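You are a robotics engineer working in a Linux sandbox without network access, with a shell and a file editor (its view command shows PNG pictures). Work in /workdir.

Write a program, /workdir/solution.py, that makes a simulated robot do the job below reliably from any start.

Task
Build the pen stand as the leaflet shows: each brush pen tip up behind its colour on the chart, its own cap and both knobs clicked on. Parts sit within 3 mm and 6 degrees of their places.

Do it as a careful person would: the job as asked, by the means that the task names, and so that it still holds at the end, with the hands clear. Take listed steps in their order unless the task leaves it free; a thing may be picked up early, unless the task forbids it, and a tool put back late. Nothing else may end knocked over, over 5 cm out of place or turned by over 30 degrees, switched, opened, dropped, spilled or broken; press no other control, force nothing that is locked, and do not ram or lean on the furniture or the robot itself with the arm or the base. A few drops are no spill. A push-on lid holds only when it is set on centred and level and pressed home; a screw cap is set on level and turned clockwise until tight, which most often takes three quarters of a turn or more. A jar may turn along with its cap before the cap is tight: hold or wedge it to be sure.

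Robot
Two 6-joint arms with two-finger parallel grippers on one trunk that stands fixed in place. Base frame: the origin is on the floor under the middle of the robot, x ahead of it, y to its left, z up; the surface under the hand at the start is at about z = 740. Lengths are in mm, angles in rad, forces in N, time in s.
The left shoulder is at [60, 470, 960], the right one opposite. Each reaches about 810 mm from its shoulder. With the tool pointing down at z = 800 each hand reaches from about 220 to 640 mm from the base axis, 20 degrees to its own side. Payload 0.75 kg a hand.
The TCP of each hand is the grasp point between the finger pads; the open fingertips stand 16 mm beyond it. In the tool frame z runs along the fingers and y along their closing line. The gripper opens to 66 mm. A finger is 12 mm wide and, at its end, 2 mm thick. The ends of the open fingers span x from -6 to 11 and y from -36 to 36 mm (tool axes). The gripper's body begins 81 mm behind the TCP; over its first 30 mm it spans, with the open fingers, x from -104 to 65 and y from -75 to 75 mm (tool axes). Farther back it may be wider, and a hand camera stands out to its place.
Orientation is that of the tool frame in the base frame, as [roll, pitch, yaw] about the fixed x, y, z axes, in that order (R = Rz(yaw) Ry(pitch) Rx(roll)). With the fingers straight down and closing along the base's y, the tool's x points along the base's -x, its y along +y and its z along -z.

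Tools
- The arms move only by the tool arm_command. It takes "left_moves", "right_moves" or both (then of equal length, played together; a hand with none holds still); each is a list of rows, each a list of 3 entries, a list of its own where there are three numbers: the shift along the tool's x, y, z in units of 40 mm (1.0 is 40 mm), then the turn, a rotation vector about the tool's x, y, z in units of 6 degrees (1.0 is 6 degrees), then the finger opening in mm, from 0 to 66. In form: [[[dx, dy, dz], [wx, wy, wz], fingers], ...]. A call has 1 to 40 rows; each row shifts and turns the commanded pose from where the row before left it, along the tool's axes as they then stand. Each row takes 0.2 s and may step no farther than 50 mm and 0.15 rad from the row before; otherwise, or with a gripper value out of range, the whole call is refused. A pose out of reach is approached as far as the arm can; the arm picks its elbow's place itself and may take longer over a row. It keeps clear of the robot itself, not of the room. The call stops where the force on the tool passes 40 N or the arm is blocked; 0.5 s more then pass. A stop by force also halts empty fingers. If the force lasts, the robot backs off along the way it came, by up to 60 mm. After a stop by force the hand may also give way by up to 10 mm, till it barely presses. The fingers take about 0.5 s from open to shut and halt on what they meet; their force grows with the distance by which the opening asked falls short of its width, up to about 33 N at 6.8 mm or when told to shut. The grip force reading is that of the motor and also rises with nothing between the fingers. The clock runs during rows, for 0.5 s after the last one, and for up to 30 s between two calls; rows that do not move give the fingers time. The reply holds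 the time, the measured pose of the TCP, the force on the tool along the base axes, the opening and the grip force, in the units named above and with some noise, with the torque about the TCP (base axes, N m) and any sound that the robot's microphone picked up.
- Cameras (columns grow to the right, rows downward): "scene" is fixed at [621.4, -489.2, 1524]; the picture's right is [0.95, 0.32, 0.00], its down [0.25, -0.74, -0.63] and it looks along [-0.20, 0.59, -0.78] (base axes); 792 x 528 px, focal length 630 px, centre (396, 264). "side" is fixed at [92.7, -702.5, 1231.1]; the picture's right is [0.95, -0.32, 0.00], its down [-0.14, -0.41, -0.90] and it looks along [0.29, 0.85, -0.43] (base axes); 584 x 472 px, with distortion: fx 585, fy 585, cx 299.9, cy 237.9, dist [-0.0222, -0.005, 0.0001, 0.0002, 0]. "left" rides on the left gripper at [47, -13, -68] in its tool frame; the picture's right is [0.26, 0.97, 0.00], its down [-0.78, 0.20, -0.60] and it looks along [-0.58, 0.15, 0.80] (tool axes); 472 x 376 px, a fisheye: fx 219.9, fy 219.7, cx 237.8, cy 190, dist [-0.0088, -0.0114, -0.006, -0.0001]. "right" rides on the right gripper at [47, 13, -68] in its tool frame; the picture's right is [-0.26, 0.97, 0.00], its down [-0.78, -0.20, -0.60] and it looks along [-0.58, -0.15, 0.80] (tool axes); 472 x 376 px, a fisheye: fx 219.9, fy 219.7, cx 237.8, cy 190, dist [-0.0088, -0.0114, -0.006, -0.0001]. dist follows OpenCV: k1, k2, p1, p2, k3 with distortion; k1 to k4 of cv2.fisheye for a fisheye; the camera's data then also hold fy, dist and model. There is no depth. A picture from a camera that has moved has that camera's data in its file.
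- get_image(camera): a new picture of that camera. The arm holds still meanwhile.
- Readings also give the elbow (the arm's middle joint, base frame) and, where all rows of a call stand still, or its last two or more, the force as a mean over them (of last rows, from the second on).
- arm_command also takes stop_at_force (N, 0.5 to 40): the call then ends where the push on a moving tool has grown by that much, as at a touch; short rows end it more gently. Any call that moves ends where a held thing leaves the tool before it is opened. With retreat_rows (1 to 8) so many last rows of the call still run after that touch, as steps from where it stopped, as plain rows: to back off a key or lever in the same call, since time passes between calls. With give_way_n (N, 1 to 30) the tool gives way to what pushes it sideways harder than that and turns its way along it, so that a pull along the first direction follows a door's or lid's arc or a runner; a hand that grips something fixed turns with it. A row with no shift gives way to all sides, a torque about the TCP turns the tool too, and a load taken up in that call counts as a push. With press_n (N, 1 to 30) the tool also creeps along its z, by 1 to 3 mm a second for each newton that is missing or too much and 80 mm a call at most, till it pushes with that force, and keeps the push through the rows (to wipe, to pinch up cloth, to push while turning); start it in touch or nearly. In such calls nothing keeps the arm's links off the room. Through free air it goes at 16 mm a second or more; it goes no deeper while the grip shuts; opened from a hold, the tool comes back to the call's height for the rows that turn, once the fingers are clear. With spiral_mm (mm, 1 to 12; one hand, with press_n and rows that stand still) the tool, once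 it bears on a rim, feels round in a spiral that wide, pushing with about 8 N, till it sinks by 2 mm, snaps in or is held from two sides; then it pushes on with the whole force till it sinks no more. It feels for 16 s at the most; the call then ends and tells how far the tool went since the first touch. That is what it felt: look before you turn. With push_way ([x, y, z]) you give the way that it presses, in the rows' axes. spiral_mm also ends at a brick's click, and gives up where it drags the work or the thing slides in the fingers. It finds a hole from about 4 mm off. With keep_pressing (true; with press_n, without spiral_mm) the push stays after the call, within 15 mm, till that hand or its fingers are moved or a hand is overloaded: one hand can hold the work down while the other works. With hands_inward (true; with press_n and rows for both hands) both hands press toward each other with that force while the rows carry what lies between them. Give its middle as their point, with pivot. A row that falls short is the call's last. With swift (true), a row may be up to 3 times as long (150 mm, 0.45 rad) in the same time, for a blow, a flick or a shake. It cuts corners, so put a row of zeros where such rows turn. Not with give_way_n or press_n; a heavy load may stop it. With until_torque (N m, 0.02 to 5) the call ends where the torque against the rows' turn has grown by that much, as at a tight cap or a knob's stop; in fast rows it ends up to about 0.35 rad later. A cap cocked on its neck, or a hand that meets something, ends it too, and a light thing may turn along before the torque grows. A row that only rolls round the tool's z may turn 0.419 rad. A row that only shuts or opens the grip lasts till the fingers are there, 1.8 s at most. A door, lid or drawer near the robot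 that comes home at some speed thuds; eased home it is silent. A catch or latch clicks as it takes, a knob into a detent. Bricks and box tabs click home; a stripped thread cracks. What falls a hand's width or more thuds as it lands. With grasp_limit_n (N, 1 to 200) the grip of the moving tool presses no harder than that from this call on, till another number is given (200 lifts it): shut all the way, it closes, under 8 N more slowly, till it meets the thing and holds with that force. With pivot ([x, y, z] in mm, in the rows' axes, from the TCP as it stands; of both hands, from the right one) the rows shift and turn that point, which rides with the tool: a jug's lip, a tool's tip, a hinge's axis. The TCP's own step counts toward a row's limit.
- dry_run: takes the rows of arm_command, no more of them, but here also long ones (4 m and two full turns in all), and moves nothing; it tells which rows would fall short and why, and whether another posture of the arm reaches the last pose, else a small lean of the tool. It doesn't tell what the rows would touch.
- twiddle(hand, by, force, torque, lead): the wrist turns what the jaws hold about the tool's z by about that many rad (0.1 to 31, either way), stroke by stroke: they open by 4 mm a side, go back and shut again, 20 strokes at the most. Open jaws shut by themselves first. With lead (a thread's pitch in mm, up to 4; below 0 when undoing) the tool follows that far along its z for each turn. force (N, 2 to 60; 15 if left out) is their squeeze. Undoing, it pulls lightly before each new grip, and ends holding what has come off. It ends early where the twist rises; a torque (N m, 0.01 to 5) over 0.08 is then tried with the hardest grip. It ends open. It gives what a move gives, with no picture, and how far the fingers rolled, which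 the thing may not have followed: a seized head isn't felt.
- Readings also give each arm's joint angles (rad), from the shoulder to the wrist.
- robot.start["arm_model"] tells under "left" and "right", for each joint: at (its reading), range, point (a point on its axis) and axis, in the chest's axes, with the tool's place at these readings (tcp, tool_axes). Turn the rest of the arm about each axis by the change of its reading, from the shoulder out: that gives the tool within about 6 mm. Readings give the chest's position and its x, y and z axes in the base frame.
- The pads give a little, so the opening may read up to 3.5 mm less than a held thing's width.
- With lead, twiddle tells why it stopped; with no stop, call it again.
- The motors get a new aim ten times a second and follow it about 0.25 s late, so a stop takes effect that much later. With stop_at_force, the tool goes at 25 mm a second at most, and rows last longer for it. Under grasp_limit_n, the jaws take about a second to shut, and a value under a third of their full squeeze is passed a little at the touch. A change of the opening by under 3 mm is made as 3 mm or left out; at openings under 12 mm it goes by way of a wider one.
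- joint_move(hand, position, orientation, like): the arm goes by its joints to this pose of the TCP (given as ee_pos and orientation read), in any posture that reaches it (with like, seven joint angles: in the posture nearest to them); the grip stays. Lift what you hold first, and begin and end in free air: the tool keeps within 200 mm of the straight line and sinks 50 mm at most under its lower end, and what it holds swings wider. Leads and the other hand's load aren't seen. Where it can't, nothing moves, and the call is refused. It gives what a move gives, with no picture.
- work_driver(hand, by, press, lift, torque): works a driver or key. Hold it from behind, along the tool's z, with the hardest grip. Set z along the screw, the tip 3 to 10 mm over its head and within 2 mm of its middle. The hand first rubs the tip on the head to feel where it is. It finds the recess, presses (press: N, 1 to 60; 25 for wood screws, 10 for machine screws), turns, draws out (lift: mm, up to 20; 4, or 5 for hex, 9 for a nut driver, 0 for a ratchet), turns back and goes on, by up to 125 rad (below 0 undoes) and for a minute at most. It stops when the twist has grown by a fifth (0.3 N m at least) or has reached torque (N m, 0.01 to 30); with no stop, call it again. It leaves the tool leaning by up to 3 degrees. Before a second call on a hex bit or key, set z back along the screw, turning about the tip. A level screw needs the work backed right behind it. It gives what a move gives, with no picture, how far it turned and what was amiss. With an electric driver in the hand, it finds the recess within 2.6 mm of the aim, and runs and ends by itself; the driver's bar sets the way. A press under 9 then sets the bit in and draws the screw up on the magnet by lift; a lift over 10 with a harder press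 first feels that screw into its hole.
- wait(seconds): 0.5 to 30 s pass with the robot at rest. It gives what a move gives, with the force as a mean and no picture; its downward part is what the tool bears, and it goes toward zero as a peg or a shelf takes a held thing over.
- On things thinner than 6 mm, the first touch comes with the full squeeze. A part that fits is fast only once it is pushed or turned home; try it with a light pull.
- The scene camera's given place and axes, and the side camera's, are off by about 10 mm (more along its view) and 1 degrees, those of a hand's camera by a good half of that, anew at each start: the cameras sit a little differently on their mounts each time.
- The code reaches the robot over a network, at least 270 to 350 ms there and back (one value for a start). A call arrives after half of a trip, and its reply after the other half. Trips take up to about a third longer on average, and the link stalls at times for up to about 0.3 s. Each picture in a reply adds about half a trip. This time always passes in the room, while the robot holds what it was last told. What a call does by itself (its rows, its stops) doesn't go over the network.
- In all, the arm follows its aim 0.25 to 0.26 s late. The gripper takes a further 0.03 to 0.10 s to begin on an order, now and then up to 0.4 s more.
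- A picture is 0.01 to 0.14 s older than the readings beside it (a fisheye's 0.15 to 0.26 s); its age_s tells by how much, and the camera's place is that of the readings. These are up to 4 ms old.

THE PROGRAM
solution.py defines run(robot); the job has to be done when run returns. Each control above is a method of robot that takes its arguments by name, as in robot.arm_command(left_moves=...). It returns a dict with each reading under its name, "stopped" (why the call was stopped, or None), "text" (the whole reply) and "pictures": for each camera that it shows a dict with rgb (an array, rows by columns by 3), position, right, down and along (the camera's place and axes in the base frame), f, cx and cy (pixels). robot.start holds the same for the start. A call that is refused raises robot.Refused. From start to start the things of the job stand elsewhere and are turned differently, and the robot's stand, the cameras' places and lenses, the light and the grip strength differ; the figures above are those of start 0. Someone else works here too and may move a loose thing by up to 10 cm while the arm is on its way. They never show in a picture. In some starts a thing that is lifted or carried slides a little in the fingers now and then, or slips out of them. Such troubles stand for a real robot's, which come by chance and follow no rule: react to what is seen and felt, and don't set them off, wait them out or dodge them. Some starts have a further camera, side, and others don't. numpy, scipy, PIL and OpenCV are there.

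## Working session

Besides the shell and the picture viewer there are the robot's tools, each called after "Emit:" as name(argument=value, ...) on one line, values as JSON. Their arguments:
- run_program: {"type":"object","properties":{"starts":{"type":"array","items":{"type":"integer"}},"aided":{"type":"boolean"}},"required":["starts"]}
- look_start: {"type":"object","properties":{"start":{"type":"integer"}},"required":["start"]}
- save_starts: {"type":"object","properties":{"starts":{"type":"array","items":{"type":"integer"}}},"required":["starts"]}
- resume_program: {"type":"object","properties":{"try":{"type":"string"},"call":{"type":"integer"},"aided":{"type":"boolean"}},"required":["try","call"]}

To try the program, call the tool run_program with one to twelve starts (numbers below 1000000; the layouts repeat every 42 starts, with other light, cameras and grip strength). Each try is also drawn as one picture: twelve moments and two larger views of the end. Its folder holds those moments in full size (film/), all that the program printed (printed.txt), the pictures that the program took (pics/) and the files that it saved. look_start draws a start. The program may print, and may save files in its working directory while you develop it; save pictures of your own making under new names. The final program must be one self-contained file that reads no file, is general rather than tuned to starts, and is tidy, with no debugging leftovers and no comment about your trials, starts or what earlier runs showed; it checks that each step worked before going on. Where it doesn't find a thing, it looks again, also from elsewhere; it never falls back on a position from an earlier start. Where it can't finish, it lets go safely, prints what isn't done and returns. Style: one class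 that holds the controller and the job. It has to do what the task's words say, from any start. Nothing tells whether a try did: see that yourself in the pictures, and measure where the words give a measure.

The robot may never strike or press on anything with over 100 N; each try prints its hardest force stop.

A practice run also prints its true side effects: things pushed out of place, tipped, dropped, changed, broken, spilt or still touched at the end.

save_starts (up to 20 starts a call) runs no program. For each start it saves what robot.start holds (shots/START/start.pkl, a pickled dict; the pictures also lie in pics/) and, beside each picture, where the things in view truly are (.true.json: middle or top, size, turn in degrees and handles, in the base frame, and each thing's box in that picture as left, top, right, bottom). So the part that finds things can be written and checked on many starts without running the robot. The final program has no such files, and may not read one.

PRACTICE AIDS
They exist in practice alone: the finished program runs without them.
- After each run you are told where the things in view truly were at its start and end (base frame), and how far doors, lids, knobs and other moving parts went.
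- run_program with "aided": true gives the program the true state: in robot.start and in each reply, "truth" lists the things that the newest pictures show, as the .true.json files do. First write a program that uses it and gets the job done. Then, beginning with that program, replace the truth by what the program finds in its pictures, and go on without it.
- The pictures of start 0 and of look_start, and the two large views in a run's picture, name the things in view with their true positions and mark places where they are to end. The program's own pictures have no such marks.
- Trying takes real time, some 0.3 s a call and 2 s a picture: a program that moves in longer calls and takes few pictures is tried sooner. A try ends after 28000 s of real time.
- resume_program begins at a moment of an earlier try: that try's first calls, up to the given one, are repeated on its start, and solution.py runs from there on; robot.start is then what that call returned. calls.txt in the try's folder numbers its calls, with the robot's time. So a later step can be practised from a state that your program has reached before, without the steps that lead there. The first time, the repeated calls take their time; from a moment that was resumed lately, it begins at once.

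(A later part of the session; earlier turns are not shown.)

```bash
cd /workdir; cat src/b_shapes.py; cat src/c_pictures.py
```

```text
# ---------------------------------------------------------------- materials

COLOURS = ("red", "orange", "yellow", "green", "blue", "purple", "pink")
PAINT = {"red": (215, 45, 40), "orange": (240, 135, 40), "yellow": (240, 215, 55),
         "green": (60, 165, 65), "blue": (40, 100, 205), "purple": (130, 55, 185),
         "pink": (240, 125, 185)}

# For each material, the mix of red, green and blue that drops across its outline.
TINT = {name: unit(np.array(rgb) - np.mean(rgb)) for name, rgb in PAINT.items()}
TINT.update(cream=np.array([0.5, 0.4, 0.1]), tan=np.array([0.7, 0.0, -0.9]),
            white=np.array([0.0, 0.3, 0.7]), black=np.array([-1.0, -0.2, 0.5]),
            dark=np.array([-0.5, -0.3, -0.2]))
# Other materials are also told by any change of colour, as shade may darken them.
BY_TINT_ALONE = ("cream", "dark")

# Least and greatest hue in degrees and least and greatest saturation: first as the
# material is, then as it comes out where the picture is overexposed.
HUES = {"red": ((-9, 8, 0.5, 1), (-15, 12, 0.35, 1)),
        "orange": ((19, 36, 0.62, 1), (24, 44, 0.35, 1)),
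        "yellow": ((48, 64, 0.5, 1), (53, 72, 0.25, 1)),
        "green": ((105, 145, 0.35, 1), (105, 150, 0.3, 1)),
        "blue": ((205, 232, 0.45, 1), (190, 230, 0.35, 1)),
        "purple": ((255, 288, 0.35, 1), (255, 292, 0.3, 1)),
        "pink": ((308, 340, 0.25, 0.6), (295, 340, 0.14, 0.6)),
        "tan": ((27, 44, 0.33, 0.62), (32, 65, 0.16, 0.55)),
        "brown": ((10, 27, 0.25, 0.62), (15, 30, 0.2, 0.4))}


# ---------------------------------------------------------------- shapes

def oblong(x0, x1, y0, y1, z):
    return np.array([(x0, y0, z), (x1, y0, z), (x1, y1, z), (x0, y1, z)], float)


def ring(radius, z, count=10):
    angles = np.arange(count) * 2 * np.pi / count
    return np.c_[radius * np.cos(angles), radius * np.sin(angles), np.full(count, z)]


def block(x0, x1, y0, y1, z0, z1):
    return oblong(x0, x1, y0, y1, z0), oblong(x0, x1, y0, y1, z1)


def drum(radius, z0, z1, top_radius=None):
    return ring(1.03 * radius, z0), ring(1.03 * (top_radius or radius), z1)


def solid(*pieces, pitch=7.0):
    """Convex pieces, each between two polygons, as planes and as points on their edges."""
    planes, cloud = [], []
    for low, high in pieces:
        planes.append(np.unique(ConvexHull(np.r_[low, high]).equations.round(4), axis=0))
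        for a, b in zip(np.r_[low, low, high],
                        np.r_[high, np.roll(low, 1, 0), np.roll(high, 1, 0)]):
            cloud.append(np.linspace(a, b, int(norm(b - a) / pitch) + 1, endpoint=False))
    return Record(planes=planes, cloud=np.unique(np.vstack(cloud), axis=0))


def gather(posed):
    """Joins (solid, pose) pairs into one solid with its planes in one table."""
    planes, cloud = [], []
    for body, pose in posed:
        back = inv(pose)
        planes += [piece @ back for piece in body.planes]
        cloud.append(apply(pose, body.cloud))
    return Record(planes=planes, cloud=np.vstack(cloud), table=np.vstack(planes),
                  starts=np.cumsum([0] + [len(piece) for piece in planes[:-1]]))


def distance(points, body):
    """How far each point at least lies from a gathered solid; below 0 inside."""
    heights = np.float32(body.table) @ np.float32(np.c_[points, np.ones(len(points))].T)
    ends = np.r_[body.starts[1:], len(heights)]
    return np.min([heights[a:b].max(0) for a, b in zip(body.starts, ends)], 0)


def hidden(eye, points, body):
    """Which points a gathered solid hides from the eye."""
    rays = points - eye
    rays *= 1 - 2.5 / norm(rays, axis=1, keepdims=True)
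    height = (body.table @ np.r_[eye, 1])[:, None]
    slope = body.table[:, :3] @ rays.T + 1e-9
    crossing = -height / slope
    enter = np.maximum.reduceat(np.where(slope < 0, crossing, 0), body.starts)
    leave = np.minimum.reduceat(np.where(slope > 0, crossing, 1), body.starts)
    return (np.maximum(enter, 0) < np.minimum(leave, 1)).any(0)


def line(a, b, outward, material, pitch=2.5):
    """Samples of an edge: points, tangents, the way out of the material, the material."""
    a, b = np.array(a, float), np.array(b, float)
    count = int(np.clip(norm(b - a) / pitch, 1, 36))
    points = a + (b - a) * (np.arange(count)[:, None] + 0.5) / count
    return points, np.tile(unit(b - a), (count, 1)), np.tile(outward, (count, 1)), material


def hole(x, y, z, radius):
    inward = -ring(1, 0, 16)
    return (x, y, z) - radius * inward, np.cross((0, 0, 1), inward), inward, "cream"


def turned_edges(profile, eye):
    """What shows of a turned part: its outline and the borders of its colours."""
    faces = [(np.array(a[:2], float), np.array(b[:2], float), a[2])
             for a, b in zip(profile, profile[1:])]
    around, up = ring(1, 0, 36), np.array([0.0, 0, 1])
    ways = [unit(b - a) for a, b, _ in faces]
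    seen = [way[1] * (around @ eye - a[0]) - way[0] * (eye[2] - a[1]) > 0
            for way, (a, _, _) in zip(ways, faces)]
    edges = []
    for k, (a, b, material) in enumerate(faces):
        dr, dz = ways[k]
        cosine = (a[0] + dr * (eye[2] - a[1]) / max(dz, 1e-6)) / np.hypot(*eye[:2])
        if abs(cosine) < 1 and norm(b - a) > 3 and material:
            for angle in np.arctan2(eye[1], eye[0]) + np.arccos(cosine) * np.array([-1, 1]):
                out = np.array([np.cos(angle), np.sin(angle), 0])
                edges.append(line(a[0] * out + a[1] * up, b[0] * out + b[1] * up,
                                  dz * out - dr * up, material, 2.0))
        for step, (radius, z) in ((-1, a), (1, b)):
            if radius > 3 and material:
                j = k + step
                convex = step * (dr * ways[j][1] - dz * ways[j][0]) > 0
                border = material in COLOURS and faces[j][2] != material
                out = around[seen[k] & np.where(seen[j], border, convex and bool(faces[j][2]))]
                edges.append((radius * out + z * up, np.cross(up, out),
                              step * (dr * out + dz * up), material))
    return edges


def turned(profile, *pieces, **more):
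    """A round part. Its profile lists (radius, height, material up to the next entry)."""
    return Record(edges=lambda eye: turned_edges(profile, eye), solid=solid(*pieces),
                  round=True, **more)


def plate(length, width, low, high, material, marks, **more):
    """A flat part, seen by the outline of its top and by the marks on that."""
    corners = oblong(-length / 2, length / 2, -width / 2, width / 2, high)

    def edges(eye):
        found = list(marks)
        for a, b in zip(corners, np.roll(corners, -1, 0)):
            way = unit(b - a)
            out = np.cross(way, (0, 0, 1))
            found.append(line(a + 5 * way, b - 5 * way, out,
                              "cream" if out @ (eye - a) > 0 else material, 5.0))
        return found if eye[2] > high + 10 else []

    body = solid(block(-length / 2, length / 2, -width / 2, width / 2, low, high))
    return Record(edges=edges, solid=body, round=False, **more)


def chart_edges(eye):
    y = 1.5 * np.sign(eye[1])
    found = [line((-109, -y, 40), (109, -y, 40), (0, -y, 1), "cream", 5.0)]
    found += [line((x, y, 15), (x, y, 38), (x, 0, 0), "cream") for x in (-112, 112)]
    for x, colour in zip(PEN_X, COLOURS if y < 0 else ()):
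        for s in (-1, 1):
            found += [line((x - 9, y, 26 + 9 * s), (x + 9, y, 26 + 9 * s), (0, 0, s), colour, 4),
                      line((x + 12 * s, y, 20), (x + 12 * s, y, 32), (s, 0, 0), colour, 4)]
    return found


def spots(material, weight, points):
    """Points that tell a part by showing a material (weight above 0) or not showing it."""
    return material, weight, np.array(points, float)


def grips(width, places, leans, depths=(4, 10)):
    """Poses of the tool on a part: at places (x, z, cost), leaning from its upright."""
    return [Record(pose=shift(x, 0, z) @ pointing(0, lean, roll) @ shift(-2.5, 0, -depth),
                   width=width, slack=0, cost=cost + 0.05 * depth + (lean / 75) ** 2 + roll / 400)
            for (x, z, cost), lean, roll, depth in product(places, leans, (0, 180), depths)]


def nudges(height):
    """Poses of the tool with the lowest corner of its shut fingertips on top of a part."""
    return [Record(pose=shift(z=height) @ pointing(0, lean, roll) @ shift(-corner, 0, -15),
                   width=0, slack=0, cost=(lean / 50) ** 2 + roll / 400)
            for lean in range(10, 80, 10) for roll, corner in ((0, 7), (180, 0))]


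def column(z0, z1, count=4):
    return np.linspace((0, 0, z0), (0, 0, z1), count)


def sleeve(radius, z0, z1):
    return np.vstack([ring(radius, z, 4) for z in np.linspace(z0, z1, 3)])


# The foot's frame lies in the middle of its top: x along the holes, the slot toward -y.
PEN_X = 32.0 * np.arange(-3, 4)
PILLAR_X = (-130.0, 130.0)
ROW_Y, SLOT_Y = 8.0, -26.0
HOLE_DEPTH, PEG_LENGTH, DECK_Z, DECK_THICKNESS, CAP_Z = 14.0, 12.0, 40.0, 8.0, 96.0
LYING = turn("y", np.pi / 2)

FOOT = plate(
    294, 76, -24, 0, "cream",
    [hole(x, ROW_Y, 0, 7.5) for x in PEN_X] + [hole(x, ROW_Y, 0, 5) for x in PILLAR_X]
    + [line((-110, SLOT_Y + 1.8 * s, 0), (110, SLOT_Y + 1.8 * s, 0), (0, -s, 0), "cream", 8)
       for s in (-1, 1)],
    spots=[spots("cream", 1, [(x, y, 0) for x in 32 * np.arange(-3.5, 4) for y in (-12, 8, 30)]
                 + [(x, y, 0) for x in (-141, 141) for y in (-28, -10, 28)]),
           spots("cream", -0.5, [(x, ROW_Y, 0) for x in (*PEN_X, *PILLAR_X)]),
           spots("cream", -0.5, [(x, y, 0) for x in (-154, 154) for y in (-25, 0, 25)]
                 + [(x, y, 0) for x in PEN_X for y in (-45, 45)])],
    rests=[shift(z=24)], rack=None)
DECK = plate(
    290, 32, 0, 8, "tan",
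    [hole(x, 0, 8, 7.6) for x in PEN_X] + [hole(x, 0, 8, 4.4) for x in PILLAR_X],
    spots=[spots("tan", 1, [(x, y, 8) for x in (*32 * np.arange(-3.5, 4), -140, 140)
                            for y in (-10, 0, 10)]),
           spots("tan", -0.5, [(x, y, 8) for x in PEN_X for y in (-26, 26)]),
           spots("tan", -0.5, [(x, 0, 8) for x in (*PEN_X, -154, 154, -160, 160)])],
    rests=[shift(z=12)], entry=19.5, rims=[19.5], snap=0,
    rack=solid(block(-82, -68, -25, 25, -12, 0), block(68, 82, -25, 25, -12, 0),
               block(-68, 68, -8, 8, -12, 0)),
    grips=grips(32, [(x, 4, (x / 70) ** 2) for x in (0, -25, 25, -50, 50, -102, 102)],
                range(-54, 55, 9), (4, 9)))
CHART = Record(
    edges=chart_edges, solid=solid(block(-112, 112, -1.5, 1.5, 0, 40)), round=False,
    spots=[spots(colour, 1 / 7, [(x + dx, -1.5, 26) for dx in (-6, 0, 6)])
           for x, colour in zip(PEN_X, COLOURS)],
    rests=[shift(z=5)], entry=6, rims=[6], snap=0,
    rack=solid(block(-119, 119, -17, 17, -5, 11)),
    grips=grips(3, [(x, z, (100 - abs(x)) / 15 + (z - 27) / 10)
                    for x in (-100, 100, -80, 80, -55, 55) for z in (27, 31, 35)],
                range(-48, 49, 8), (9,)))
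PILLAR = turned(
    [(0, 0, "tan"), (4.6, 0, "tan"), (4.6, 12, "tan"), (9, 12, "tan"), (9, 52, "tan"),
     (4, 52, "tan"), (4, 69.5, None), (2.5, 71.5, None), (0, 71.5, None)],
    drum(4.6, 0, 12), drum(9, 12, 52), drum(4, 52, 71.5),
    spots=[spots("tan", 1, column(14, 62, 5)), spots("tan", -1, sleeve(19, 16, 60))],
    rests=[shift(), shift(z=9) @ LYING], entry=12, rims=[12], snap=0, rack=None,
    grips=grips(18, [(0, 36, 0), (0, 45, 0.4)], (0, 15, 27, 38, 48, 56, 64, 76, 90))
    + grips(8, [(0, 63, 12)], (38, 48, 56, 64, 72)))
KNOB = turned(
    [(0, 0, "black"), (9.5, 0, "black"), (9.5, 13, "black"), (8.4, 16, "black"),
     (5.5, 18, "black"), (0, 18, None)], drum(9.5, 0, 18),
    spots=[spots("black", 1, np.r_[ring(5, 6, 4), ring(4, 12, 4)]),
           spots("black", -1, ring(18, 9, 8)), spots("brown", 0.4, ring(19, 0, 8))],
    rests=[shift(z=16), shift(), shift(z=9.5) @ LYING], entry=12, rims=[11], snap=3,
    rack=None, nudges=nudges(18),
    grips=grips(19, [(0, 9, 0)], (0, 15, 25, 35, 43, 50), (7, 10)))
PEN = {colour: turned(
    [(0, 0, colour), (6, 0, colour), (7, 1, colour), (7, 13, "white"), (7, 85, colour),
     (7, 112, "white"), (5.8, 112, "white"), (5.8, 119, "white"), (2.5, 128, colour),
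     (0.5, 137, colour), (0, 137, None)], drum(7, 0, 112), drum(5.8, 112, 137, 1.5),
    spots=[spots(colour, 0.6, column(89, 108)), spots(colour, 0.4, column(4, 9, 2)),
           spots(colour, -0.6, column(25, 73)), spots(colour, -0.4, sleeve(15, 90, 108))],
    rests=[shift(z=18.5) @ LYING, shift(z=7) @ LYING], entry=62, rims=[62, 14], snap=0,
    rack=solid(block(12.5, 18.5, -22, 22, 10, 106), block(0, 18.5, -22, 22, 10, 27),
               block(0, 18.5, -22, 22, 88, 107)),
    grips=grips(14, [(0, 36, 0.3), (0, 56, 0), (0, 75, 0.2), (0, 81, 0.2), (0, 100, 0)],
                (20, 33, 45, 53, 60, 68, 78, 90, 105, 120), (7, 11))) for colour in COLOURS}
CAP = {colour: turned(
    [(0, 0, colour), (8.5, 0, colour), (7.9, 36, colour), (0, 36, None)], drum(8.5, 0, 36, 7.9),
    spots=[spots(colour, 1, column(5, 31)), spots(colour, -0.6, sleeve(17, 6, 30)),
           spots(colour, -0.4, [(0, 0, -12), (0, 0, 48)])],
    rests=[shift(z=10), shift(), shift(z=18.5) @ LYING, shift(z=8.5) @ LYING], entry=25,
    rims=[8], snap=5, rack=None, nudges=nudges(36),
    grips=grips(17, [(0, 24, 0), (0, 30, 0.2)], (0, 15, 27, 38, 48, 56, 64, 76, 90), (6, 10)))
    for colour in COLOURS}
PEG = solid(block(-20, 20, -21, 21, 0, 10), drum(5.5, 10, 23))
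KNOB_RACK = solid(block(-27, 87, -57, 57, -16, 0))
# The chart goes in with either lower corner first, short of the slot's end. It is let go
# with that corner halfway in, and leaning off the deck, which leaves room for a finger.
CHART_ENTRIES = [shift(end * 108.5, 0, HOLE_DEPTH) @ turn("x", radians(3)) @ shift(z=-6)
                 @ turn("y", end * radians(2.5)) @ shift(-end * 112) for end in (-1, 1)]


@lru_cache(maxsize=None)
def gripper(opening, whole=True, fingers=True):
    """The solid of a hand in its tool frame, with or without its body and its fingers."""
    sections = [oblong(-1.5, 8.5, 0, 2, 15), oblong(-18, 17.6, 4, 21.7, -30),
                oblong(-30, 28, 7, 34, -62)]
    pieces = []
    for side in (-1, 1):
        cuts = [(section + (0, opening / 2, 0)) * (1, side, 1) for section in sections]
        pieces += zip(cuts, cuts[1:])
    reach = opening / 2 + 34
    body = (block(-30, 27, -reach, reach, -80, -62), block(-37, 32, -75, 75, -110, -79),
            block(-110, -37, -28, 28, -140, -92), block(32, 63, -28, 28, -105, -70),
            block(-40, 35, -38, 38, -225, -110))
    return solid(*pieces * fingers, *body * whole, pitch=10.0 if whole else 4.0)


def finger_edges(opening):
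    """The sharp edges of a hand's own fingers, as its camera sees them."""
    found = []
    for side in (-1, 1):
        def at(x, y, z):
            return x, side * (opening / 2 + y), z
        found += [line(at(8.7, 2.3, 14), at(16.5, 19.5, -25), (0, side, 0), "dark", 1.5),
                  line(at(-1.8, -0.07, 13.6), at(-21.3, 5.47, -40), (0, -side, 0), "dark", 2),
                  line(at(-0.5, -0.15, 14.65), at(7.5, -0.06, 14.87), (0, -side, 0), "dark", 1)]
    return found


def clearance(body, pose, scene):
    """The gap between a gathered solid at a pose and a gathered scene with the table."""
    cloud = apply(pose, body.cloud)
    low, high = cloud.min(0) - 30, cloud.max(0) + 30
    near = scene.cloud[((scene.cloud > low) & (scene.cloud < high)).all(1)]
    gap = min(cloud[:, 2].min() - TABLE, distance(cloud, scene).min())
    return min(gap, distance(apply(inv(pose), near), body).min(initial=30))


def resting_error(shape, pose, mm, degrees, unevenness=0.4):
    """How far a part that rests on something may be off a pose, in its own axes."""
    if pose[2, 2] > 0.8:
        return spread((mm, mm, unevenness),
                      (unevenness, unevenness, 0 if shape.round else degrees / 2))
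    return spread((unevenness, 1.5 * mm, mm), (1.5 * degrees, unevenness, 0))


# ---------------------------------------------------------------- pictures

def project(view, points):
    """Pixels of points given in the axes of a fisheye camera."""
    lens = view.lens
    x, y, z = np.moveaxis(points, -1, 0)
    radius = np.hypot(x, y) + 1e-9
    angle = np.minimum(np.arctan2(radius, z), 1.35)
    scale = angle * np.polyval([*lens["dist"][::-1], 1], angle * angle) / radius
    return np.stack([lens["cx"] + lens["f"] * x * scale,
                     lens["cy"] + lens["fy"] * y * scale], -1)


def framed(view, pixels):
    """Which pixels lie well within the picture and its circle."""
    height, width = view.rgb.shape[:2]
    u, v = pixels[..., 0], pixels[..., 1]
    return ((u > 4) & (u < width - 5) & (v > 4) & (v < height - 5)
            & (np.hypot(u - view.lens["cx"], v - view.lens["cy"]) < 225))


def sample(image, pixels, how=cv2.INTER_LINEAR):
    pixels = np.float32(pixels)
    return cv2.remap(image, pixels[..., 0], pixels[..., 1], how)


def imaged(view, edges, pose):
    """Edge samples in the picture: pixels, outward normals, and how pixels follow a motion."""
    pixels = project(view, apply(pose, edges.points))
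    slopes = np.stack([project(view, apply(pose, edges.points + step)) - pixels
                       for step in 0.01 * np.eye(3)], -1) / 0.01
    along = unit(np.einsum("nij,nj->ni", slopes, edges.tangents))
    normals = along[:, ::-1] * (1, -1)
    normals *= np.sign(np.einsum("ni,nij,nj->n", normals, slopes, edges.outward))[:, None]
    return pixels, normals, np.concatenate([slopes, np.cross(edges.points[:, None], slopes)], 2)


def edge_offsets(view, pixels, normals, materials, reach):
    """How far out each edge truly lies, and how strong it is there."""
    steps = np.arange(-reach - 1, reach + 1.1, 0.5)
    across = pixels[:, None] + normals[:, None] * steps[:, None]
    along = (normals[:, ::-1] * (1, -1))[:, None]
    colours = sum(sample(view.rgb, across + d * along, cv2.INTER_CUBIC) for d in (-0.8, 0, 0.8))
    change = (colours[:, :-2] - colours[:, 2:]) / 3
    drop = np.einsum("nsc,nc->ns", change, [TINT[material] for material in materials])
    either = ~np.isin(materials, BY_TINT_ALONE)
    drop[either] = np.maximum(drop, 0.3 * norm(change, axis=2))[either]
    before, here, after = drop[:, :-2], drop[:, 1:-1], drop[:, 2:]
    steps = steps[2:-2]
    peaks = here * ((here >= before) & (here >= after))
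    best = np.arange(len(pixels)), np.argmax(peaks * np.exp(-(steps / reach) ** 2), 1)
    bend = np.minimum(before[best] - 2 * here[best] + after[best], -1e-6)
    between_steps = np.clip((before[best] - after[best]) / (2 * bend), -1, 1)
    return steps[best[1]] + 0.5 * between_steps, peaks[best]


def slope_map(view, material, blur):
    """The way in which a material's tint drops at each pixel, about 1 long at an edge."""
    if (material, blur) not in view.maps:
        level = cv2.GaussianBlur(view.rgb @ np.float32(TINT[material]), (0, 0), blur)
        slope = -np.dstack([cv2.Sobel(level, -1, 1, 0), cv2.Sobel(level, -1, 0, 1)]) / 8
        view.maps[material, blur] = slope / (norm(slope, axis=2, keepdims=True) + 12 / blur)
    return view.maps[material, blur]


RANDOM = np.random.default_rng(0)


def rough_fit(view, edges, pose, cov):
    """The likely motion that lays the edges on the picture, by ever narrower random search."""
    pixels, normals, slopes = imaged(view, edges, pose)
    root = np.linalg.cholesky(cov)
    _, sizes, ways = np.linalg.svd((slopes @ root).reshape(-1, 6), full_matrices=False)
    sizes /= np.sqrt(len(pixels))
    if sizes[0] < 1.2:
        return np.zeros(6)
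    root = root @ ways.T
    chosen = np.linspace(0, len(pixels) - 1, min(len(pixels), 110)).astype(int)
    count = int(np.clip(150 * np.prod(np.maximum(sizes / 1.5, 1)), 400, 15000))
    guesses = 1.3 * RANDOM.standard_normal((count, 6))
    for blur, scatter in ((2.5, 2.5), (2.5, 1.5), (1.2, 0.8), (1.2, 0.0)):
        steps = guesses @ root.T
        turns = Rotation.from_rotvec(steps[:, 3:]).as_matrix()
        moved = edges.points[chosen] @ turns.transpose(0, 2, 1) + steps[:, None, :3]
        at = project(view, np.float32(apply(pose, moved)))
        score = -0.006 * (guesses ** 2).sum(1)
        for material in set(edges.materials[chosen]):
            mine = edges.materials[chosen] == material
            found, shade = ((sample(slope_map(view, tint, blur), at[:, mine])
                             * normals[chosen[mine]]).sum(2) for tint in (material, "dark"))
            if material not in BY_TINT_ALONE:
                found = np.maximum(found, 0.6 * abs(shade))
            score += found.sum(1) / len(chosen)
        best = guesses[np.argsort(-score)[:12]]
        noise = np.minimum(0.5, scatter / sizes) * RANDOM.standard_normal((40, 12, 6))
        guesses = np.r_[best, (best + noise).reshape(-1, 6)]
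    return root @ best[0]


# Besides its motion, the fit of a thing allows for flaws of the picture, in pixels:
# a slip either way, bloom and, as sheen eats into its colours, the size of a round part.
FLAWS = np.diag(1 / np.array([0.15, 0.15, 0.35, 0.3]) ** 2)
EDGE_NOISE = 0.5


def design_matrix(edges, pixels, normals, slopes):
    """How the edges' offsets follow the motion and the flaws."""
    spokes = pixels - pixels.mean(0)
    growth = edges.round * (normals * spokes).sum(1) / norm(spokes, axis=1).mean()
    return np.c_[np.einsum("ni,nij->nj", normals, slopes), normals, np.ones(len(normals)), growth]


def information(design, weights):
    """What edges of these weights tell about the motion alone."""
    data = design.T @ (design * weights[:, None]) / EDGE_NOISE ** 2
    return data[:6, :6] - data[:6, 6:] @ inv(data[6:, 6:] + FLAWS) @ data[6:, :6]


def fine_fit(view, edges, pose, cov, step, trust=1.0):
    """Refines a motion. Also gives its information matrix and the share of edges found."""
    prior = block_diag(inv(cov), FLAWS) * EDGE_NOISE ** 2 / trust
    for reach in (4, 3, 2, 2):
        pixels, normals, slopes = imaged(view, edges, pose @ motion(step))
        offsets, strength = edge_offsets(view, pixels, normals, edges.materials, reach)
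        design, change = design_matrix(edges, pixels, normals, slopes), np.zeros(10)
        for scale in (reach / 2, reach / 3, reach / 4):
            weights = (np.clip((strength - 3) / 10, 0, 1)
                       / (1 + ((offsets - design @ change) / scale) ** 2))
            change = np.linalg.solve(design.T @ (design * weights[:, None]) + prior,
                                     design.T @ (weights * offsets) - prior[:, :6] @ step)
        step = step + change[:6]
    change[6:] = np.clip(change[6:], -0.8, 0.8)
    found = (strength > 4) & (abs(offsets - design @ change) < 0.9)
    sides = sample(view.rgb, pixels[:, None] + normals[:, None] * np.array([[-2], [2]]))
    burnt = ~found & (sides[..., :2].min((1, 2)) > 235)
    share = np.average(found, weights=edges.worth * (1 - 0.9 * burnt))
    return step, information(design, trust * weights), share


def within(values, low, high, fringe):
    """1 from low to high, fading to 0 over a fringe."""
    return np.clip(1 + np.minimum(values - low, high - values) / fringe, 0, 1)


def likeness(view, material):
    """How much each pixel looks like a material, from 0 to 1."""
    if material not in view.maps:
        red, green, blue = rgb = np.moveaxis(view.rgb / view.cast, 2, 0)
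        value = rgb.max(0)
        saturation = (value - rgb.min(0)) / (value + 15)
        if material == "cream":
            like = np.minimum((red + green) / 2 / np.percentile(value, 95), 1)
        elif material == "black":
            like = within(value / view.brightness, 0, 0.55, 0.25) * within(saturation, 0, 0.15, 0.1)
        else:
            hue = np.degrees(np.arctan2(0.866 * (green - blue), red - (green + blue) / 2))
            plain, burnt = (within((hue - low + 90) % 360 - 90, 0, high - low, 7)
                            * within(saturation, palest, fullest, 0.1)
                            for low, high, palest, fullest in HUES[material])
            pale = within((view.rgb / view.white).max(2), 0.95, 9, 0.25)
            like = np.maximum(0.8 * pale * burnt, plain)
        view.maps[material] = np.float32(like)
    return view.maps[material]
```

```bash
cd /workdir; cat src/d_filter.py; cat src/e_motion.py
```

```text
# ---------------------------------------------------------------- the robot and its job

JOINT_ERROR = radians([1.2, 0.6, 0.6, 3.0, 2.0, 3.0])
MOUNT_ERROR = spread((4.5, 4.5, 8), 0.6)
WOBBLE = spread(0.5, 0.15)
MODEL_ERROR = spread(0.06, 0.05)

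# The part of the table that is searched.
CELL = 3.0
GRID = np.stack(np.meshgrid(np.arange(180, 820, CELL), np.arange(-560, 520, CELL), 0.0,
                            indexing="ij"), -1)[:, :, 0]


class PenStand:
    """The controller of both arms, and the job."""

    def __init__(self, robot):
        self.robot = robot
        self.cov = np.zeros((0, 0))
        self.nodes = []
        self.arms = {hand: self.new_arm(hand) for hand in HANDS}
        self.foot = self.new_node("foot", FOOT)
        self.pillars = [self.new_node("pillar", PILLAR) for _ in PILLAR_X]
        self.deck = self.new_node("deck", DECK)
        self.knobs = [self.new_node("knob", KNOB) for _ in PILLAR_X]
        self.chart = self.new_node("chart", CHART)
        self.pens = [self.new_node(colour + " pen", PEN[colour]) for colour in COLOURS]
        self.caps = [self.new_node(colour + " cap", CAP[colour]) for colour in COLOURS]
        self.parts = [node for node in self.nodes if node.shape]
        self.furniture = [(solid(block(150, 900, -900, 900, TABLE, TABLE + 75), pitch=300),
                           np.eye(4))]
        self.lenses = {hand: robot.start["pictures"][hand] for hand in HANDS}
        self.reading, self.clicked = robot.start, False
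        self.adopt(robot.start)

    # ------------------------------------------------------------ what is where

    def new_node(self, name, shape=None, parent=None, local=None, error=np.zeros(6)):
        """Adds six states to the filter: the pose of a thing in its parent's frame."""
        node = Record(name=name, shape=shape, parent=parent, local=local,
                      at=slice(len(self.cov), len(self.cov) + 6))
        self.cov = block_diag(self.cov, np.diag(error ** 2))
        self.nodes.append(node)
        return node

    def new_arm(self, hand):
        start, picture = self.robot.start, self.robot.start["pictures"][hand]
        axes = np.array([picture[way] for way in ("right", "down", "along")]).T
        camera = frame(Rotation.from_matrix(axes).as_matrix(), picture["position"])
        q = self.read_joints(start, hand)
        mount = inv(forward(hand, q)) @ camera
        joints = self.new_node("joints", error=JOINT_ERROR)
        tool = self.new_node("tool", None, hand, np.eye(4), WOBBLE)
        return Record(
            q=q, width=OPEN, opening=OPEN, offsets=np.zeros(6), joints=joints,
            tool=tool, camera=self.new_node("camera", None, tool, mount, MOUNT_ERROR),
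            aim=q - play(hand, q).mean(0), more_play=np.zeros((2, 6)), holds=None, grip=None,
            adrift=False)

    @staticmethod
    def read_joints(reading, hand):
        """The six joint angles, steadied by the finer reading of the tool's pose."""
        axes = Rotation.from_euler("xyz", reading[hand + "_orientation"]).as_matrix()
        read = frame(axes, reading[hand + "_ee_pos"])
        q = np.delete(reading[hand + "_joint angles"], 2)
        slopes, stiffness = jacobian(hand, q), np.diag(1 / spread(0.1, 0.03) ** 2)
        return q + np.linalg.solve(slopes.T @ stiffness @ slopes + np.eye(6) / 0.001 ** 2,
                                   slopes.T @ stiffness @ between(forward(hand, q), read))

    def adopt(self, reading):
        for hand, arm in self.arms.items():
            arm.width = reading[hand + "_gripper_width"]
            self.suppose(hand, self.read_joints(reading, hand))

    def suppose(self, hand, q):
        """Takes an arm to stand at these readings. Its wobble fades as it moves."""
        arm = self.arms[hand]
        moved, arm.q = abs(q - arm.q).max(), q
        if moved > 0.0015:
            kept, at = 0.9 * np.exp(-moved / 0.6), arm.tool.at
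            arm.tool.local = motion(kept * between(np.eye(4), arm.tool.local))
            self.cov[at] *= kept
            self.cov[:, at] *= kept
            self.loosen(arm.tool, np.sqrt(1 - kept ** 2) * WOBBLE)

    def pose(self, node):
        if node.parent is None:
            return node.local
        if node.parent in HANDS:
            arm = self.arms[node.parent]
            return forward(node.parent, arm.q + arm.offsets) @ node.local
        return self.pose(node.parent) @ node.local

    def sensitivity(self, node):
        """How a node's pose follows the states of the filter."""
        rows = np.zeros((6, len(self.cov)))
        if node.parent in HANDS:
            arm = self.arms[node.parent]
            rows[:, arm.joints.at] = jacobian(node.parent, arm.q + arm.offsets)
        elif node.parent:
            rows = adjoint(inv(node.local)) @ self.sensitivity(node.parent)
        rows[:, node.at] += np.eye(6)
        return rows

    def relation(self, base, node):
        """A node's pose in another's frame, and how that follows the states."""
        pose = inv(self.pose(base)) @ self.pose(node)
        return pose, self.sensitivity(node) - adjoint(inv(pose)) @ self.sensitivity(base)

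    def loosen(self, node, error):
        self.cov[node.at, node.at] += np.diag(error ** 2)

    def assume(self, node, parent, local, error):
        """Forgets what was known of a node and starts from a new guess."""
        node.parent, node.local = parent, local
        self.cov[node.at] = self.cov[:, node.at] = 0
        self.loosen(node, error)

    def correct(self, change):
        for arm in self.arms.values():
            arm.offsets = arm.offsets + change[arm.joints.at]
        for node in self.nodes:
            if node.local is not None:
                node.local = node.local @ motion(change[node.at])

    def narrow(self, rows, told):
        """Lessens the uncertainty by the information that a picture told about a pose."""
        shared = rows @ self.cov
        cov = shared @ rows.T + np.diag(MODEL_ERROR ** 2)
        self.cov = self.cov - shared.T @ np.linalg.solve(np.eye(6) + told @ cov, told) @ shared
        self.cov = (self.cov + self.cov.T) / 2

    def belief(self):
        return (self.cov.copy(), [(node.parent, node.local) for node in self.nodes],
                [(arm.offsets, arm.q) for arm in self.arms.values()])

    def believe(self, belief):
        self.cov = belief[0].copy()
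        for node, (parent, local) in zip(self.nodes, belief[1]):
            node.parent, node.local = parent, local
        for arm, (offsets, q) in zip(self.arms.values(), belief[2]):
            arm.offsets, arm.q = offsets, q

    def solids(self, but=(), seen_by=None):
        """The hands and all known parts as (solid, pose) pairs."""
        things = [(arm.tool, gripper(round(arm.width + 1.4 * bool(arm.holds)), hand != seen_by))
                  for hand, arm in self.arms.items()]
        things += [(part, part.shape.solid) for part in self.parts if part.local is not None]
        return [(body, self.pose(node)) for node, body in things if node not in but]

    # ------------------------------------------------------------ seeing

    def take_view(self, hand):
        picture = self.robot.get_image(camera=hand)["pictures"][hand]
        return self.new_view(hand, picture, self.reading)

    def new_view(self, hand, picture, reading):
        rgb = cv2.GaussianBlur(np.float32(picture["rgb"]), (0, 0), 0.6)
        return Record(hand=hand, rgb=rgb, lens=picture, reading=reading, maps={},
                      pose=self.pose(self.arms[hand].camera))

    def prepare(self, view):
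        """Readies a view for a search: where hands do not block it, and the table's colour."""
        self.adopt(view.reading)
        view.pose = self.pose(self.arms[view.hand].camera)
        height, width = view.rgb.shape[:2]
        pixels = np.dstack(np.meshgrid(np.arange(0, width, 4), np.arange(0, height, 4))) + 1.5
        flat = (pixels - (view.lens["cx"], view.lens["cy"])) / view.lens["f"]
        angle = norm(flat, axis=2, keepdims=True)
        rays = np.dstack([unit(flat) * np.sin(angle), np.cos(angle)]).reshape(-1, 3)
        hands = gather(self.solids(self.parts, view.hand))
        blocked = hidden(view.pose[:3, 3], apply(view.pose, 400 * rays), hands)
        free = np.float32(framed(view, pixels) & ~blocked.reshape(angle.shape[:2]))
        free = cv2.erode(free, np.ones((3, 3)))
        downward = (rays @ view.pose[2, :3] < -0.7).reshape(free.shape)
        table = np.median(view.rgb[1::4, 1::4][(free > 0) & downward], axis=0)
        view.brightness, view.cast = table.mean(), table / table.mean()
        view.white = np.maximum(np.percentile(view.rgb, 99.5, axis=(0, 1)), 215)
        view.free, view.maps = cv2.resize(free, (width, height)), {}

    def outline(self, view, node, pose):
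        """The edges of a node, at a pose in the camera's frame, that the picture can show."""
        eye = inv(pose)[:3, 3]
        arm = self.arms[view.hand]
        groups = node.shape.edges(eye) if node.shape else finger_edges(arm.width)
        if not groups:
            return None
        points, tangents, outward = (np.vstack([g[k] for g in groups]) for k in range(3))
        materials = np.concatenate([[g[3]] * len(g[0]) for g in groups])
        aside = np.cross(tangents, points - eye)
        keep = framed(view, project(view, apply(pose, points)))
        keep &= norm(aside, axis=1) > 0.15 * norm(points - eye, axis=1)
        aside = unit(aside) * np.sign((aside * outward).sum(1, keepdims=True))
        aside *= 2.2 * norm(points - eye, axis=1, keepdims=True) / view.lens["f"]
        is_round = bool(node.shape and node.shape.round)
        if is_round:
            keep &= ~hidden(eye, points + aside, gather([(node.shape.solid, np.eye(4))]))
        others, world = gather(self.solids([node], view.hand)), self.pose(arm.camera) @ pose
        for side in (aside, -aside):
            keep[keep] &= ~hidden(apply(world, eye), apply(world, (points + side)[keep]), others)
        if keep.sum() < 10:
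            return None
        return Record(points=points[keep], tangents=tangents[keep], outward=outward[keep],
                      materials=materials[keep], worth=1 - 0.8 * (materials[keep] == "white"),
                      round=is_round)

    def match(self, view, node, enough=0.55):
        """Fits a node to a picture and, if it fits, learns from that.

        Gives the share of its edges that were found, or None if it is out of sight.
        """
        camera, before = self.arms[view.hand].camera, self.belief()
        # A part in the camera's own hand shows the same errors in every picture.
        trust = 0.25 if node is self.arms[view.hand].holds else 1.0
        for last in (False, True):
            pose, rows = self.relation(camera, node)
            cov = rows @ self.cov @ rows.T + np.diag(MODEL_ERROR ** 2)
            edges, fits = self.outline(view, node, pose), []
            guesses = [rough_fit(view, edges, pose, cov) if edges and not last else np.zeros(6)]
            if node in (self.foot, self.deck) and cov[0, 0] > 4 ** 2 and not last:
                # A row of holes also fits when it is one hole off.
                guesses += [guesses[0] + (pitch, 0, 0, 0, 0, 0) for pitch in (-32, 32)]
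            for step in guesses:
                if step.any():
                    edges = self.outline(view, node, pose @ motion(step))
                if edges:
                    fits.append(fine_fit(view, edges, pose, cov, step, trust))
            if not fits:
                self.believe(before)
                return None
            step, told, share = max(fits, key=lambda fit: fit[2])
            pull = np.linalg.solve(cov, step)
            if share < enough or step @ pull > 40:
                self.believe(before)
                return min(share, enough - 0.01)
            self.correct(self.cov @ rows.T @ pull)
            if (abs(step) < spread(3, 1.5)).all():
                break
        self.narrow(rows, told)
        return share

    # ------------------------------------------------------------ moving

    def order(self, hand, aims, pace=35.0, **options):
        """Leads the motors' aim through joint angles. Gives why it stopped, if it did."""
        arm = self.arms[hand]
        rows, trail = [], [arm.aim]
        for aim in aims:
            for q in subdivided(hand, trail[-1], aim, pace):
                step = between(forward(hand, trail[-1]), forward(hand, q))
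                rows.append([list(step[:3] / 40), list(np.degrees(step[3:]) / 6), arm.opening])
                trail.append(q)
        for first in range(0, len(rows), 40):
            self.reading = self.robot.arm_command(**{hand + "_moves": rows[first:first + 40]},
                                                  **options)
            self.adopt(self.reading)
            self.clicked |= any(sound in str(self.reading.get("heard")) for sound in ("snap", "click"))
            if self.reading["stopped"] or "press_n" in options:
                arm.aim, arm.more_play = arm.q, 0.5 * arm.more_play
                return self.reading["stopped"]
        arm.aim = trail[-1]
        return None

    def aims(self, hand, path):
        """Aims past each of these true joint angles by what sag and friction take.

        Also gives the way that each joint turns last.
        """
        arm = self.arms[hand]
        q, aims, way = arm.q, [], np.zeros(6)
        for goal in path:
            change, q = goal - arm.offsets - q, goal - arm.offsets
            way = np.where(abs(change) > 0.0005, np.sign(change), way)
            ahead, back = play(hand, q) + arm.more_play
            aims.append(q - np.select([way > 0, way < 0], [ahead, back], (ahead + back) / 2))
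        return aims, way

    def follow(self, hand, path, pace=35.0, learn=False):
        """Goes through true joint angles, and may learn from where the arm comes to rest."""
        arm = self.arms[hand]
        aims, way = self.aims(hand, path)
        stopped = self.order(hand, aims + aims[-1:], pace)
        if stopped:
            raise Trouble(f"the {hand} hand was {stopped}")
        if learn:
            gains = np.where([way > 0, way < 0], 0.45, 0.2) * abs(way)
            arm.more_play += gains * np.clip(self.posture(hand) - path[-1], -0.015, 0.015)
        else:
            arm.more_play *= 0.8 if pace > 20 else 1

    def posture(self, hand):
        return self.arms[hand].q + self.arms[hand].offsets

    def glide(self, hand, goal, pace=10.0, learn=True):
        """Takes the tool straight to a pose."""
        tool = self.arms[hand].tool
        start, path = self.pose(tool), [self.posture(hand)]
        step = between(start, goal)
        count = int(max(abs(step / spread(pace, 3)))) + 1
        for k in range(1, count + 1):
            path.append(approach(hand, path[-1], start @ motion(step * k / count) @ inv(tool.local)))
        self.follow(hand, path[1:], 1.3 * pace + 8, learn)

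    def steer(self, hand, node, goal, tolerance):
        """Brings the tool, or what it holds, to a pose. Gives by how much it is still off."""
        off = between(goal, self.pose(node))
        for _ in range(5):
            if (abs(off) < tolerance).all():
                break
            self.glide(hand, goal @ self.relation(node, self.arms[hand].tool)[0], 6)
            last, off = off, between(goal, self.pose(node))
            if norm(off[:3]) > 2.5 and norm((off - last)[:3]) < 0.6:
                break
        return off

    def push(self, hand, force):
        """Presses straight down on what the tool touches, by aiming the soft joints past it."""
        arm, q = self.arms[hand], self.posture(hand)
        torques = jacobian(hand, q)[:3].T @ forward(hand, q)[2, :3] * -force
        ahead, back = play(hand, q) + arm.more_play
        slack = arm.q - (ahead + back) / 2
        full = slack + torques / STIFFNESS + np.tanh(torques / 500) * (back - ahead) / 2
        self.order(hand, [*np.linspace(slack, full, 7), full, full])
        self.relax(hand)

    def relax(self, hand):
        """Aims the motors at where the arm is, so that it presses on nothing."""
        arm = self.arms[hand]
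        self.order(hand, [arm.q - (play(hand, arm.q) + arm.more_play).mean(0)] * 2)

    def set_fingers(self, hand, opening, squeeze=200):
        arm = self.arms[hand]
        arm.opening = float(opening)
        self.order(hand, [arm.aim + 1e-5] * 4, grasp_limit_n=squeeze)

    def anchor(self, hand):
        """Gives the motors a known aim again after a search has left it adrift."""
        arm = self.arms[hand]
        tool = forward(hand, arm.q)
        arm.aim, arm.adrift = arm.q, False
        self.reading = self.robot.joint_move(
            hand=hand, position=tool[:3, 3].tolist(), like=np.insert(arm.q, 2, 0).tolist(),
            orientation=Rotation.from_matrix(tool[:3, :3]).as_euler("xyz").tolist())
        self.adopt(self.reading)

    def surroundings(self, hand, but=()):
        """All that a hand and its load must keep off."""
        arm = self.arms[hand]
        return gather(self.solids(but=[arm.tool, arm.holds, *but]) + self.furniture)

    def moving_solid(self, hand):
        arm = self.arms[hand]
        load = [(arm.holds.shape.solid, arm.holds.local)] if arm.holds else []
        return gather([(gripper(round(max(arm.width, arm.opening))), np.eye(4))] + load)

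    def raised(self, hand, q, height):
        """A posture with the tool higher up, and drawn in where the reach ends."""
        tool = shift(z=height) @ forward(hand, q)
        wrist = apply(tool, (0, 0, -WRIST_TO_TCP)) - shoulder(hand)
        flat = np.hypot(*wrist[:2])
        room = np.sqrt(max((REACH - 10) ** 2 - wrist[2] ** 2, 0))
        higher = inverse(hand, shift(*wrist[:2] * min(room / flat - 1, 0)) @ tool)
        if higher is None or abs(higher - q).max() > 1:
            return q - (0, height / 500, 0, 0, 0, 0)
        return higher

    def route(self, hand, goal):
        """A way through joint angles that keeps off everything, or None."""
        start, body, scene = self.posture(hand), self.moving_solid(hand), self.surroundings(hand)
        ends = [forward(hand, q) for q in (start, goal)]
        near = [clearance(body, end, scene) - 1.5 for end in ends]

        @lru_cache(maxsize=None)
        def margin(a, b):
            """The least gap along a leg, but for the stretches that leave a tight end."""
            least = np.inf
            for q in subdivided(hand, np.array(a), np.array(b), 18):
                tool = forward(hand, q)
                gap = clearance(body, tool, scene)
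                if gap < min(there + max(0.1, 0.1 - there / 40) * norm((tool - end)[:3, 3])
                             for there, end in zip(near, ends)):
                    least = min(least, gap)
                if least < 4:
                    break
            return least

        ladders = [[q] + [self.raised(hand, q, height) for height in (40, 90, 160, 240)]
                   for q in (start, goal)]
        rungs = sorted(product(range(5), repeat=2), key=sum)
        for needed, detour, (up, down) in product((18, 10, 4), ([], [rest_posture(hand)]), rungs):
            path = ladders[0][:up + 1] + detour + ladders[1][down::-1]
            if all(margin(tuple(a), tuple(b)) >= needed for a, b in zip(path, path[1:])):
                return [q for last, q in zip(path, path[1:]) if abs(q - last).max() > 1e-4]
        return None

    def travel(self, hand, goal):
        """Goes to a posture through free air, after the other hand has made way if need be."""
        if self.arms[hand].adrift:
            self.anchor(hand)
        path = self.route(hand, goal)
        if path is None and abs(self.posture(OTHER[hand]) - rest_posture(OTHER[hand])).max() > 0.1:
            aside = self.route(OTHER[hand], rest_posture(OTHER[hand]))
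            if aside:
                self.follow(OTHER[hand], aside)
                path = self.route(hand, goal)
        if path is None:
            raise Trouble(f"no free way for the {hand} hand")
        if path:
            self.follow(hand, path)

    def rise(self, hand, least):
        """Lifts a hand by at least so much, and till it and its load are above the racks."""
        tool = self.pose(self.arms[hand].tool)
        lowest = apply(tool, self.moving_solid(hand).cloud)[:, 2].min()
        self.glide(hand, shift(z=max(least, TABLE + 45 - lowest)) @ tool, learn=False)

    def rest(self, hand):
        if abs(self.posture(hand) - rest_posture(hand)).max() > 0.1:
            self.travel(hand, rest_posture(hand))

    # ------------------------------------------------------------ choosing where to look from

    def gaze(self, hand, point, heading, lean, roll, reach):
        """The tool's pose that has a point this far off, in the free part of the picture."""
        ahead = apply(self.arms[hand].camera.local, reach * unit(np.array([0, -0.4, 1])))
        return shift(*point) @ pointing(heading, lean, roll) @ shift(*-ahead)

    def vantage(self, hand, point, nodes, doubt, reaches, rolls=(0,), keep_off=()):
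        """The posture from which a picture of these nodes leaves the least doubt, or None."""
        arm, belief, start = self.arms[hand], self.belief(), self.posture(hand)
        body = self.moving_solid(hand)
        scene = gather([(self.surroundings(hand), np.eye(4)), *keep_off])
        view = Record(hand=hand, lens=self.lenses[hand], rgb=self.lenses[hand]["rgb"])
        toward = np.degrees(np.arctan2(*(point - shoulder(hand))[1::-1]))
        best, least = None, np.inf
        for swing, lean, roll in product(range(-90, 91, 30), (10, 30, 48, 64), rolls):
            for reach in reaches:
                tool = self.gaze(hand, point, toward + swing, lean, roll, reach)
                q = inverse(hand, tool)
                if (q is not None and apply(tool, body.cloud)[:, 2].min() > TABLE + 55
                        and clearance(body, tool, scene) > 22):
                    break
            else:
                continue
            self.suppose(hand, q - arm.offsets)
            for node in nodes:
                pose, rows = self.relation(arm.camera, node)
                edges = self.outline(view, node, pose)
                if edges:
                    design = design_matrix(edges, *imaged(view, edges, pose))
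                    self.narrow(rows, information(design, 0.5 * edges.worth))
            cost = doubt() + 0.08 * abs(q - start).max()
            self.believe(belief)
            if cost < least:
                best, least = q, cost
        return best
```

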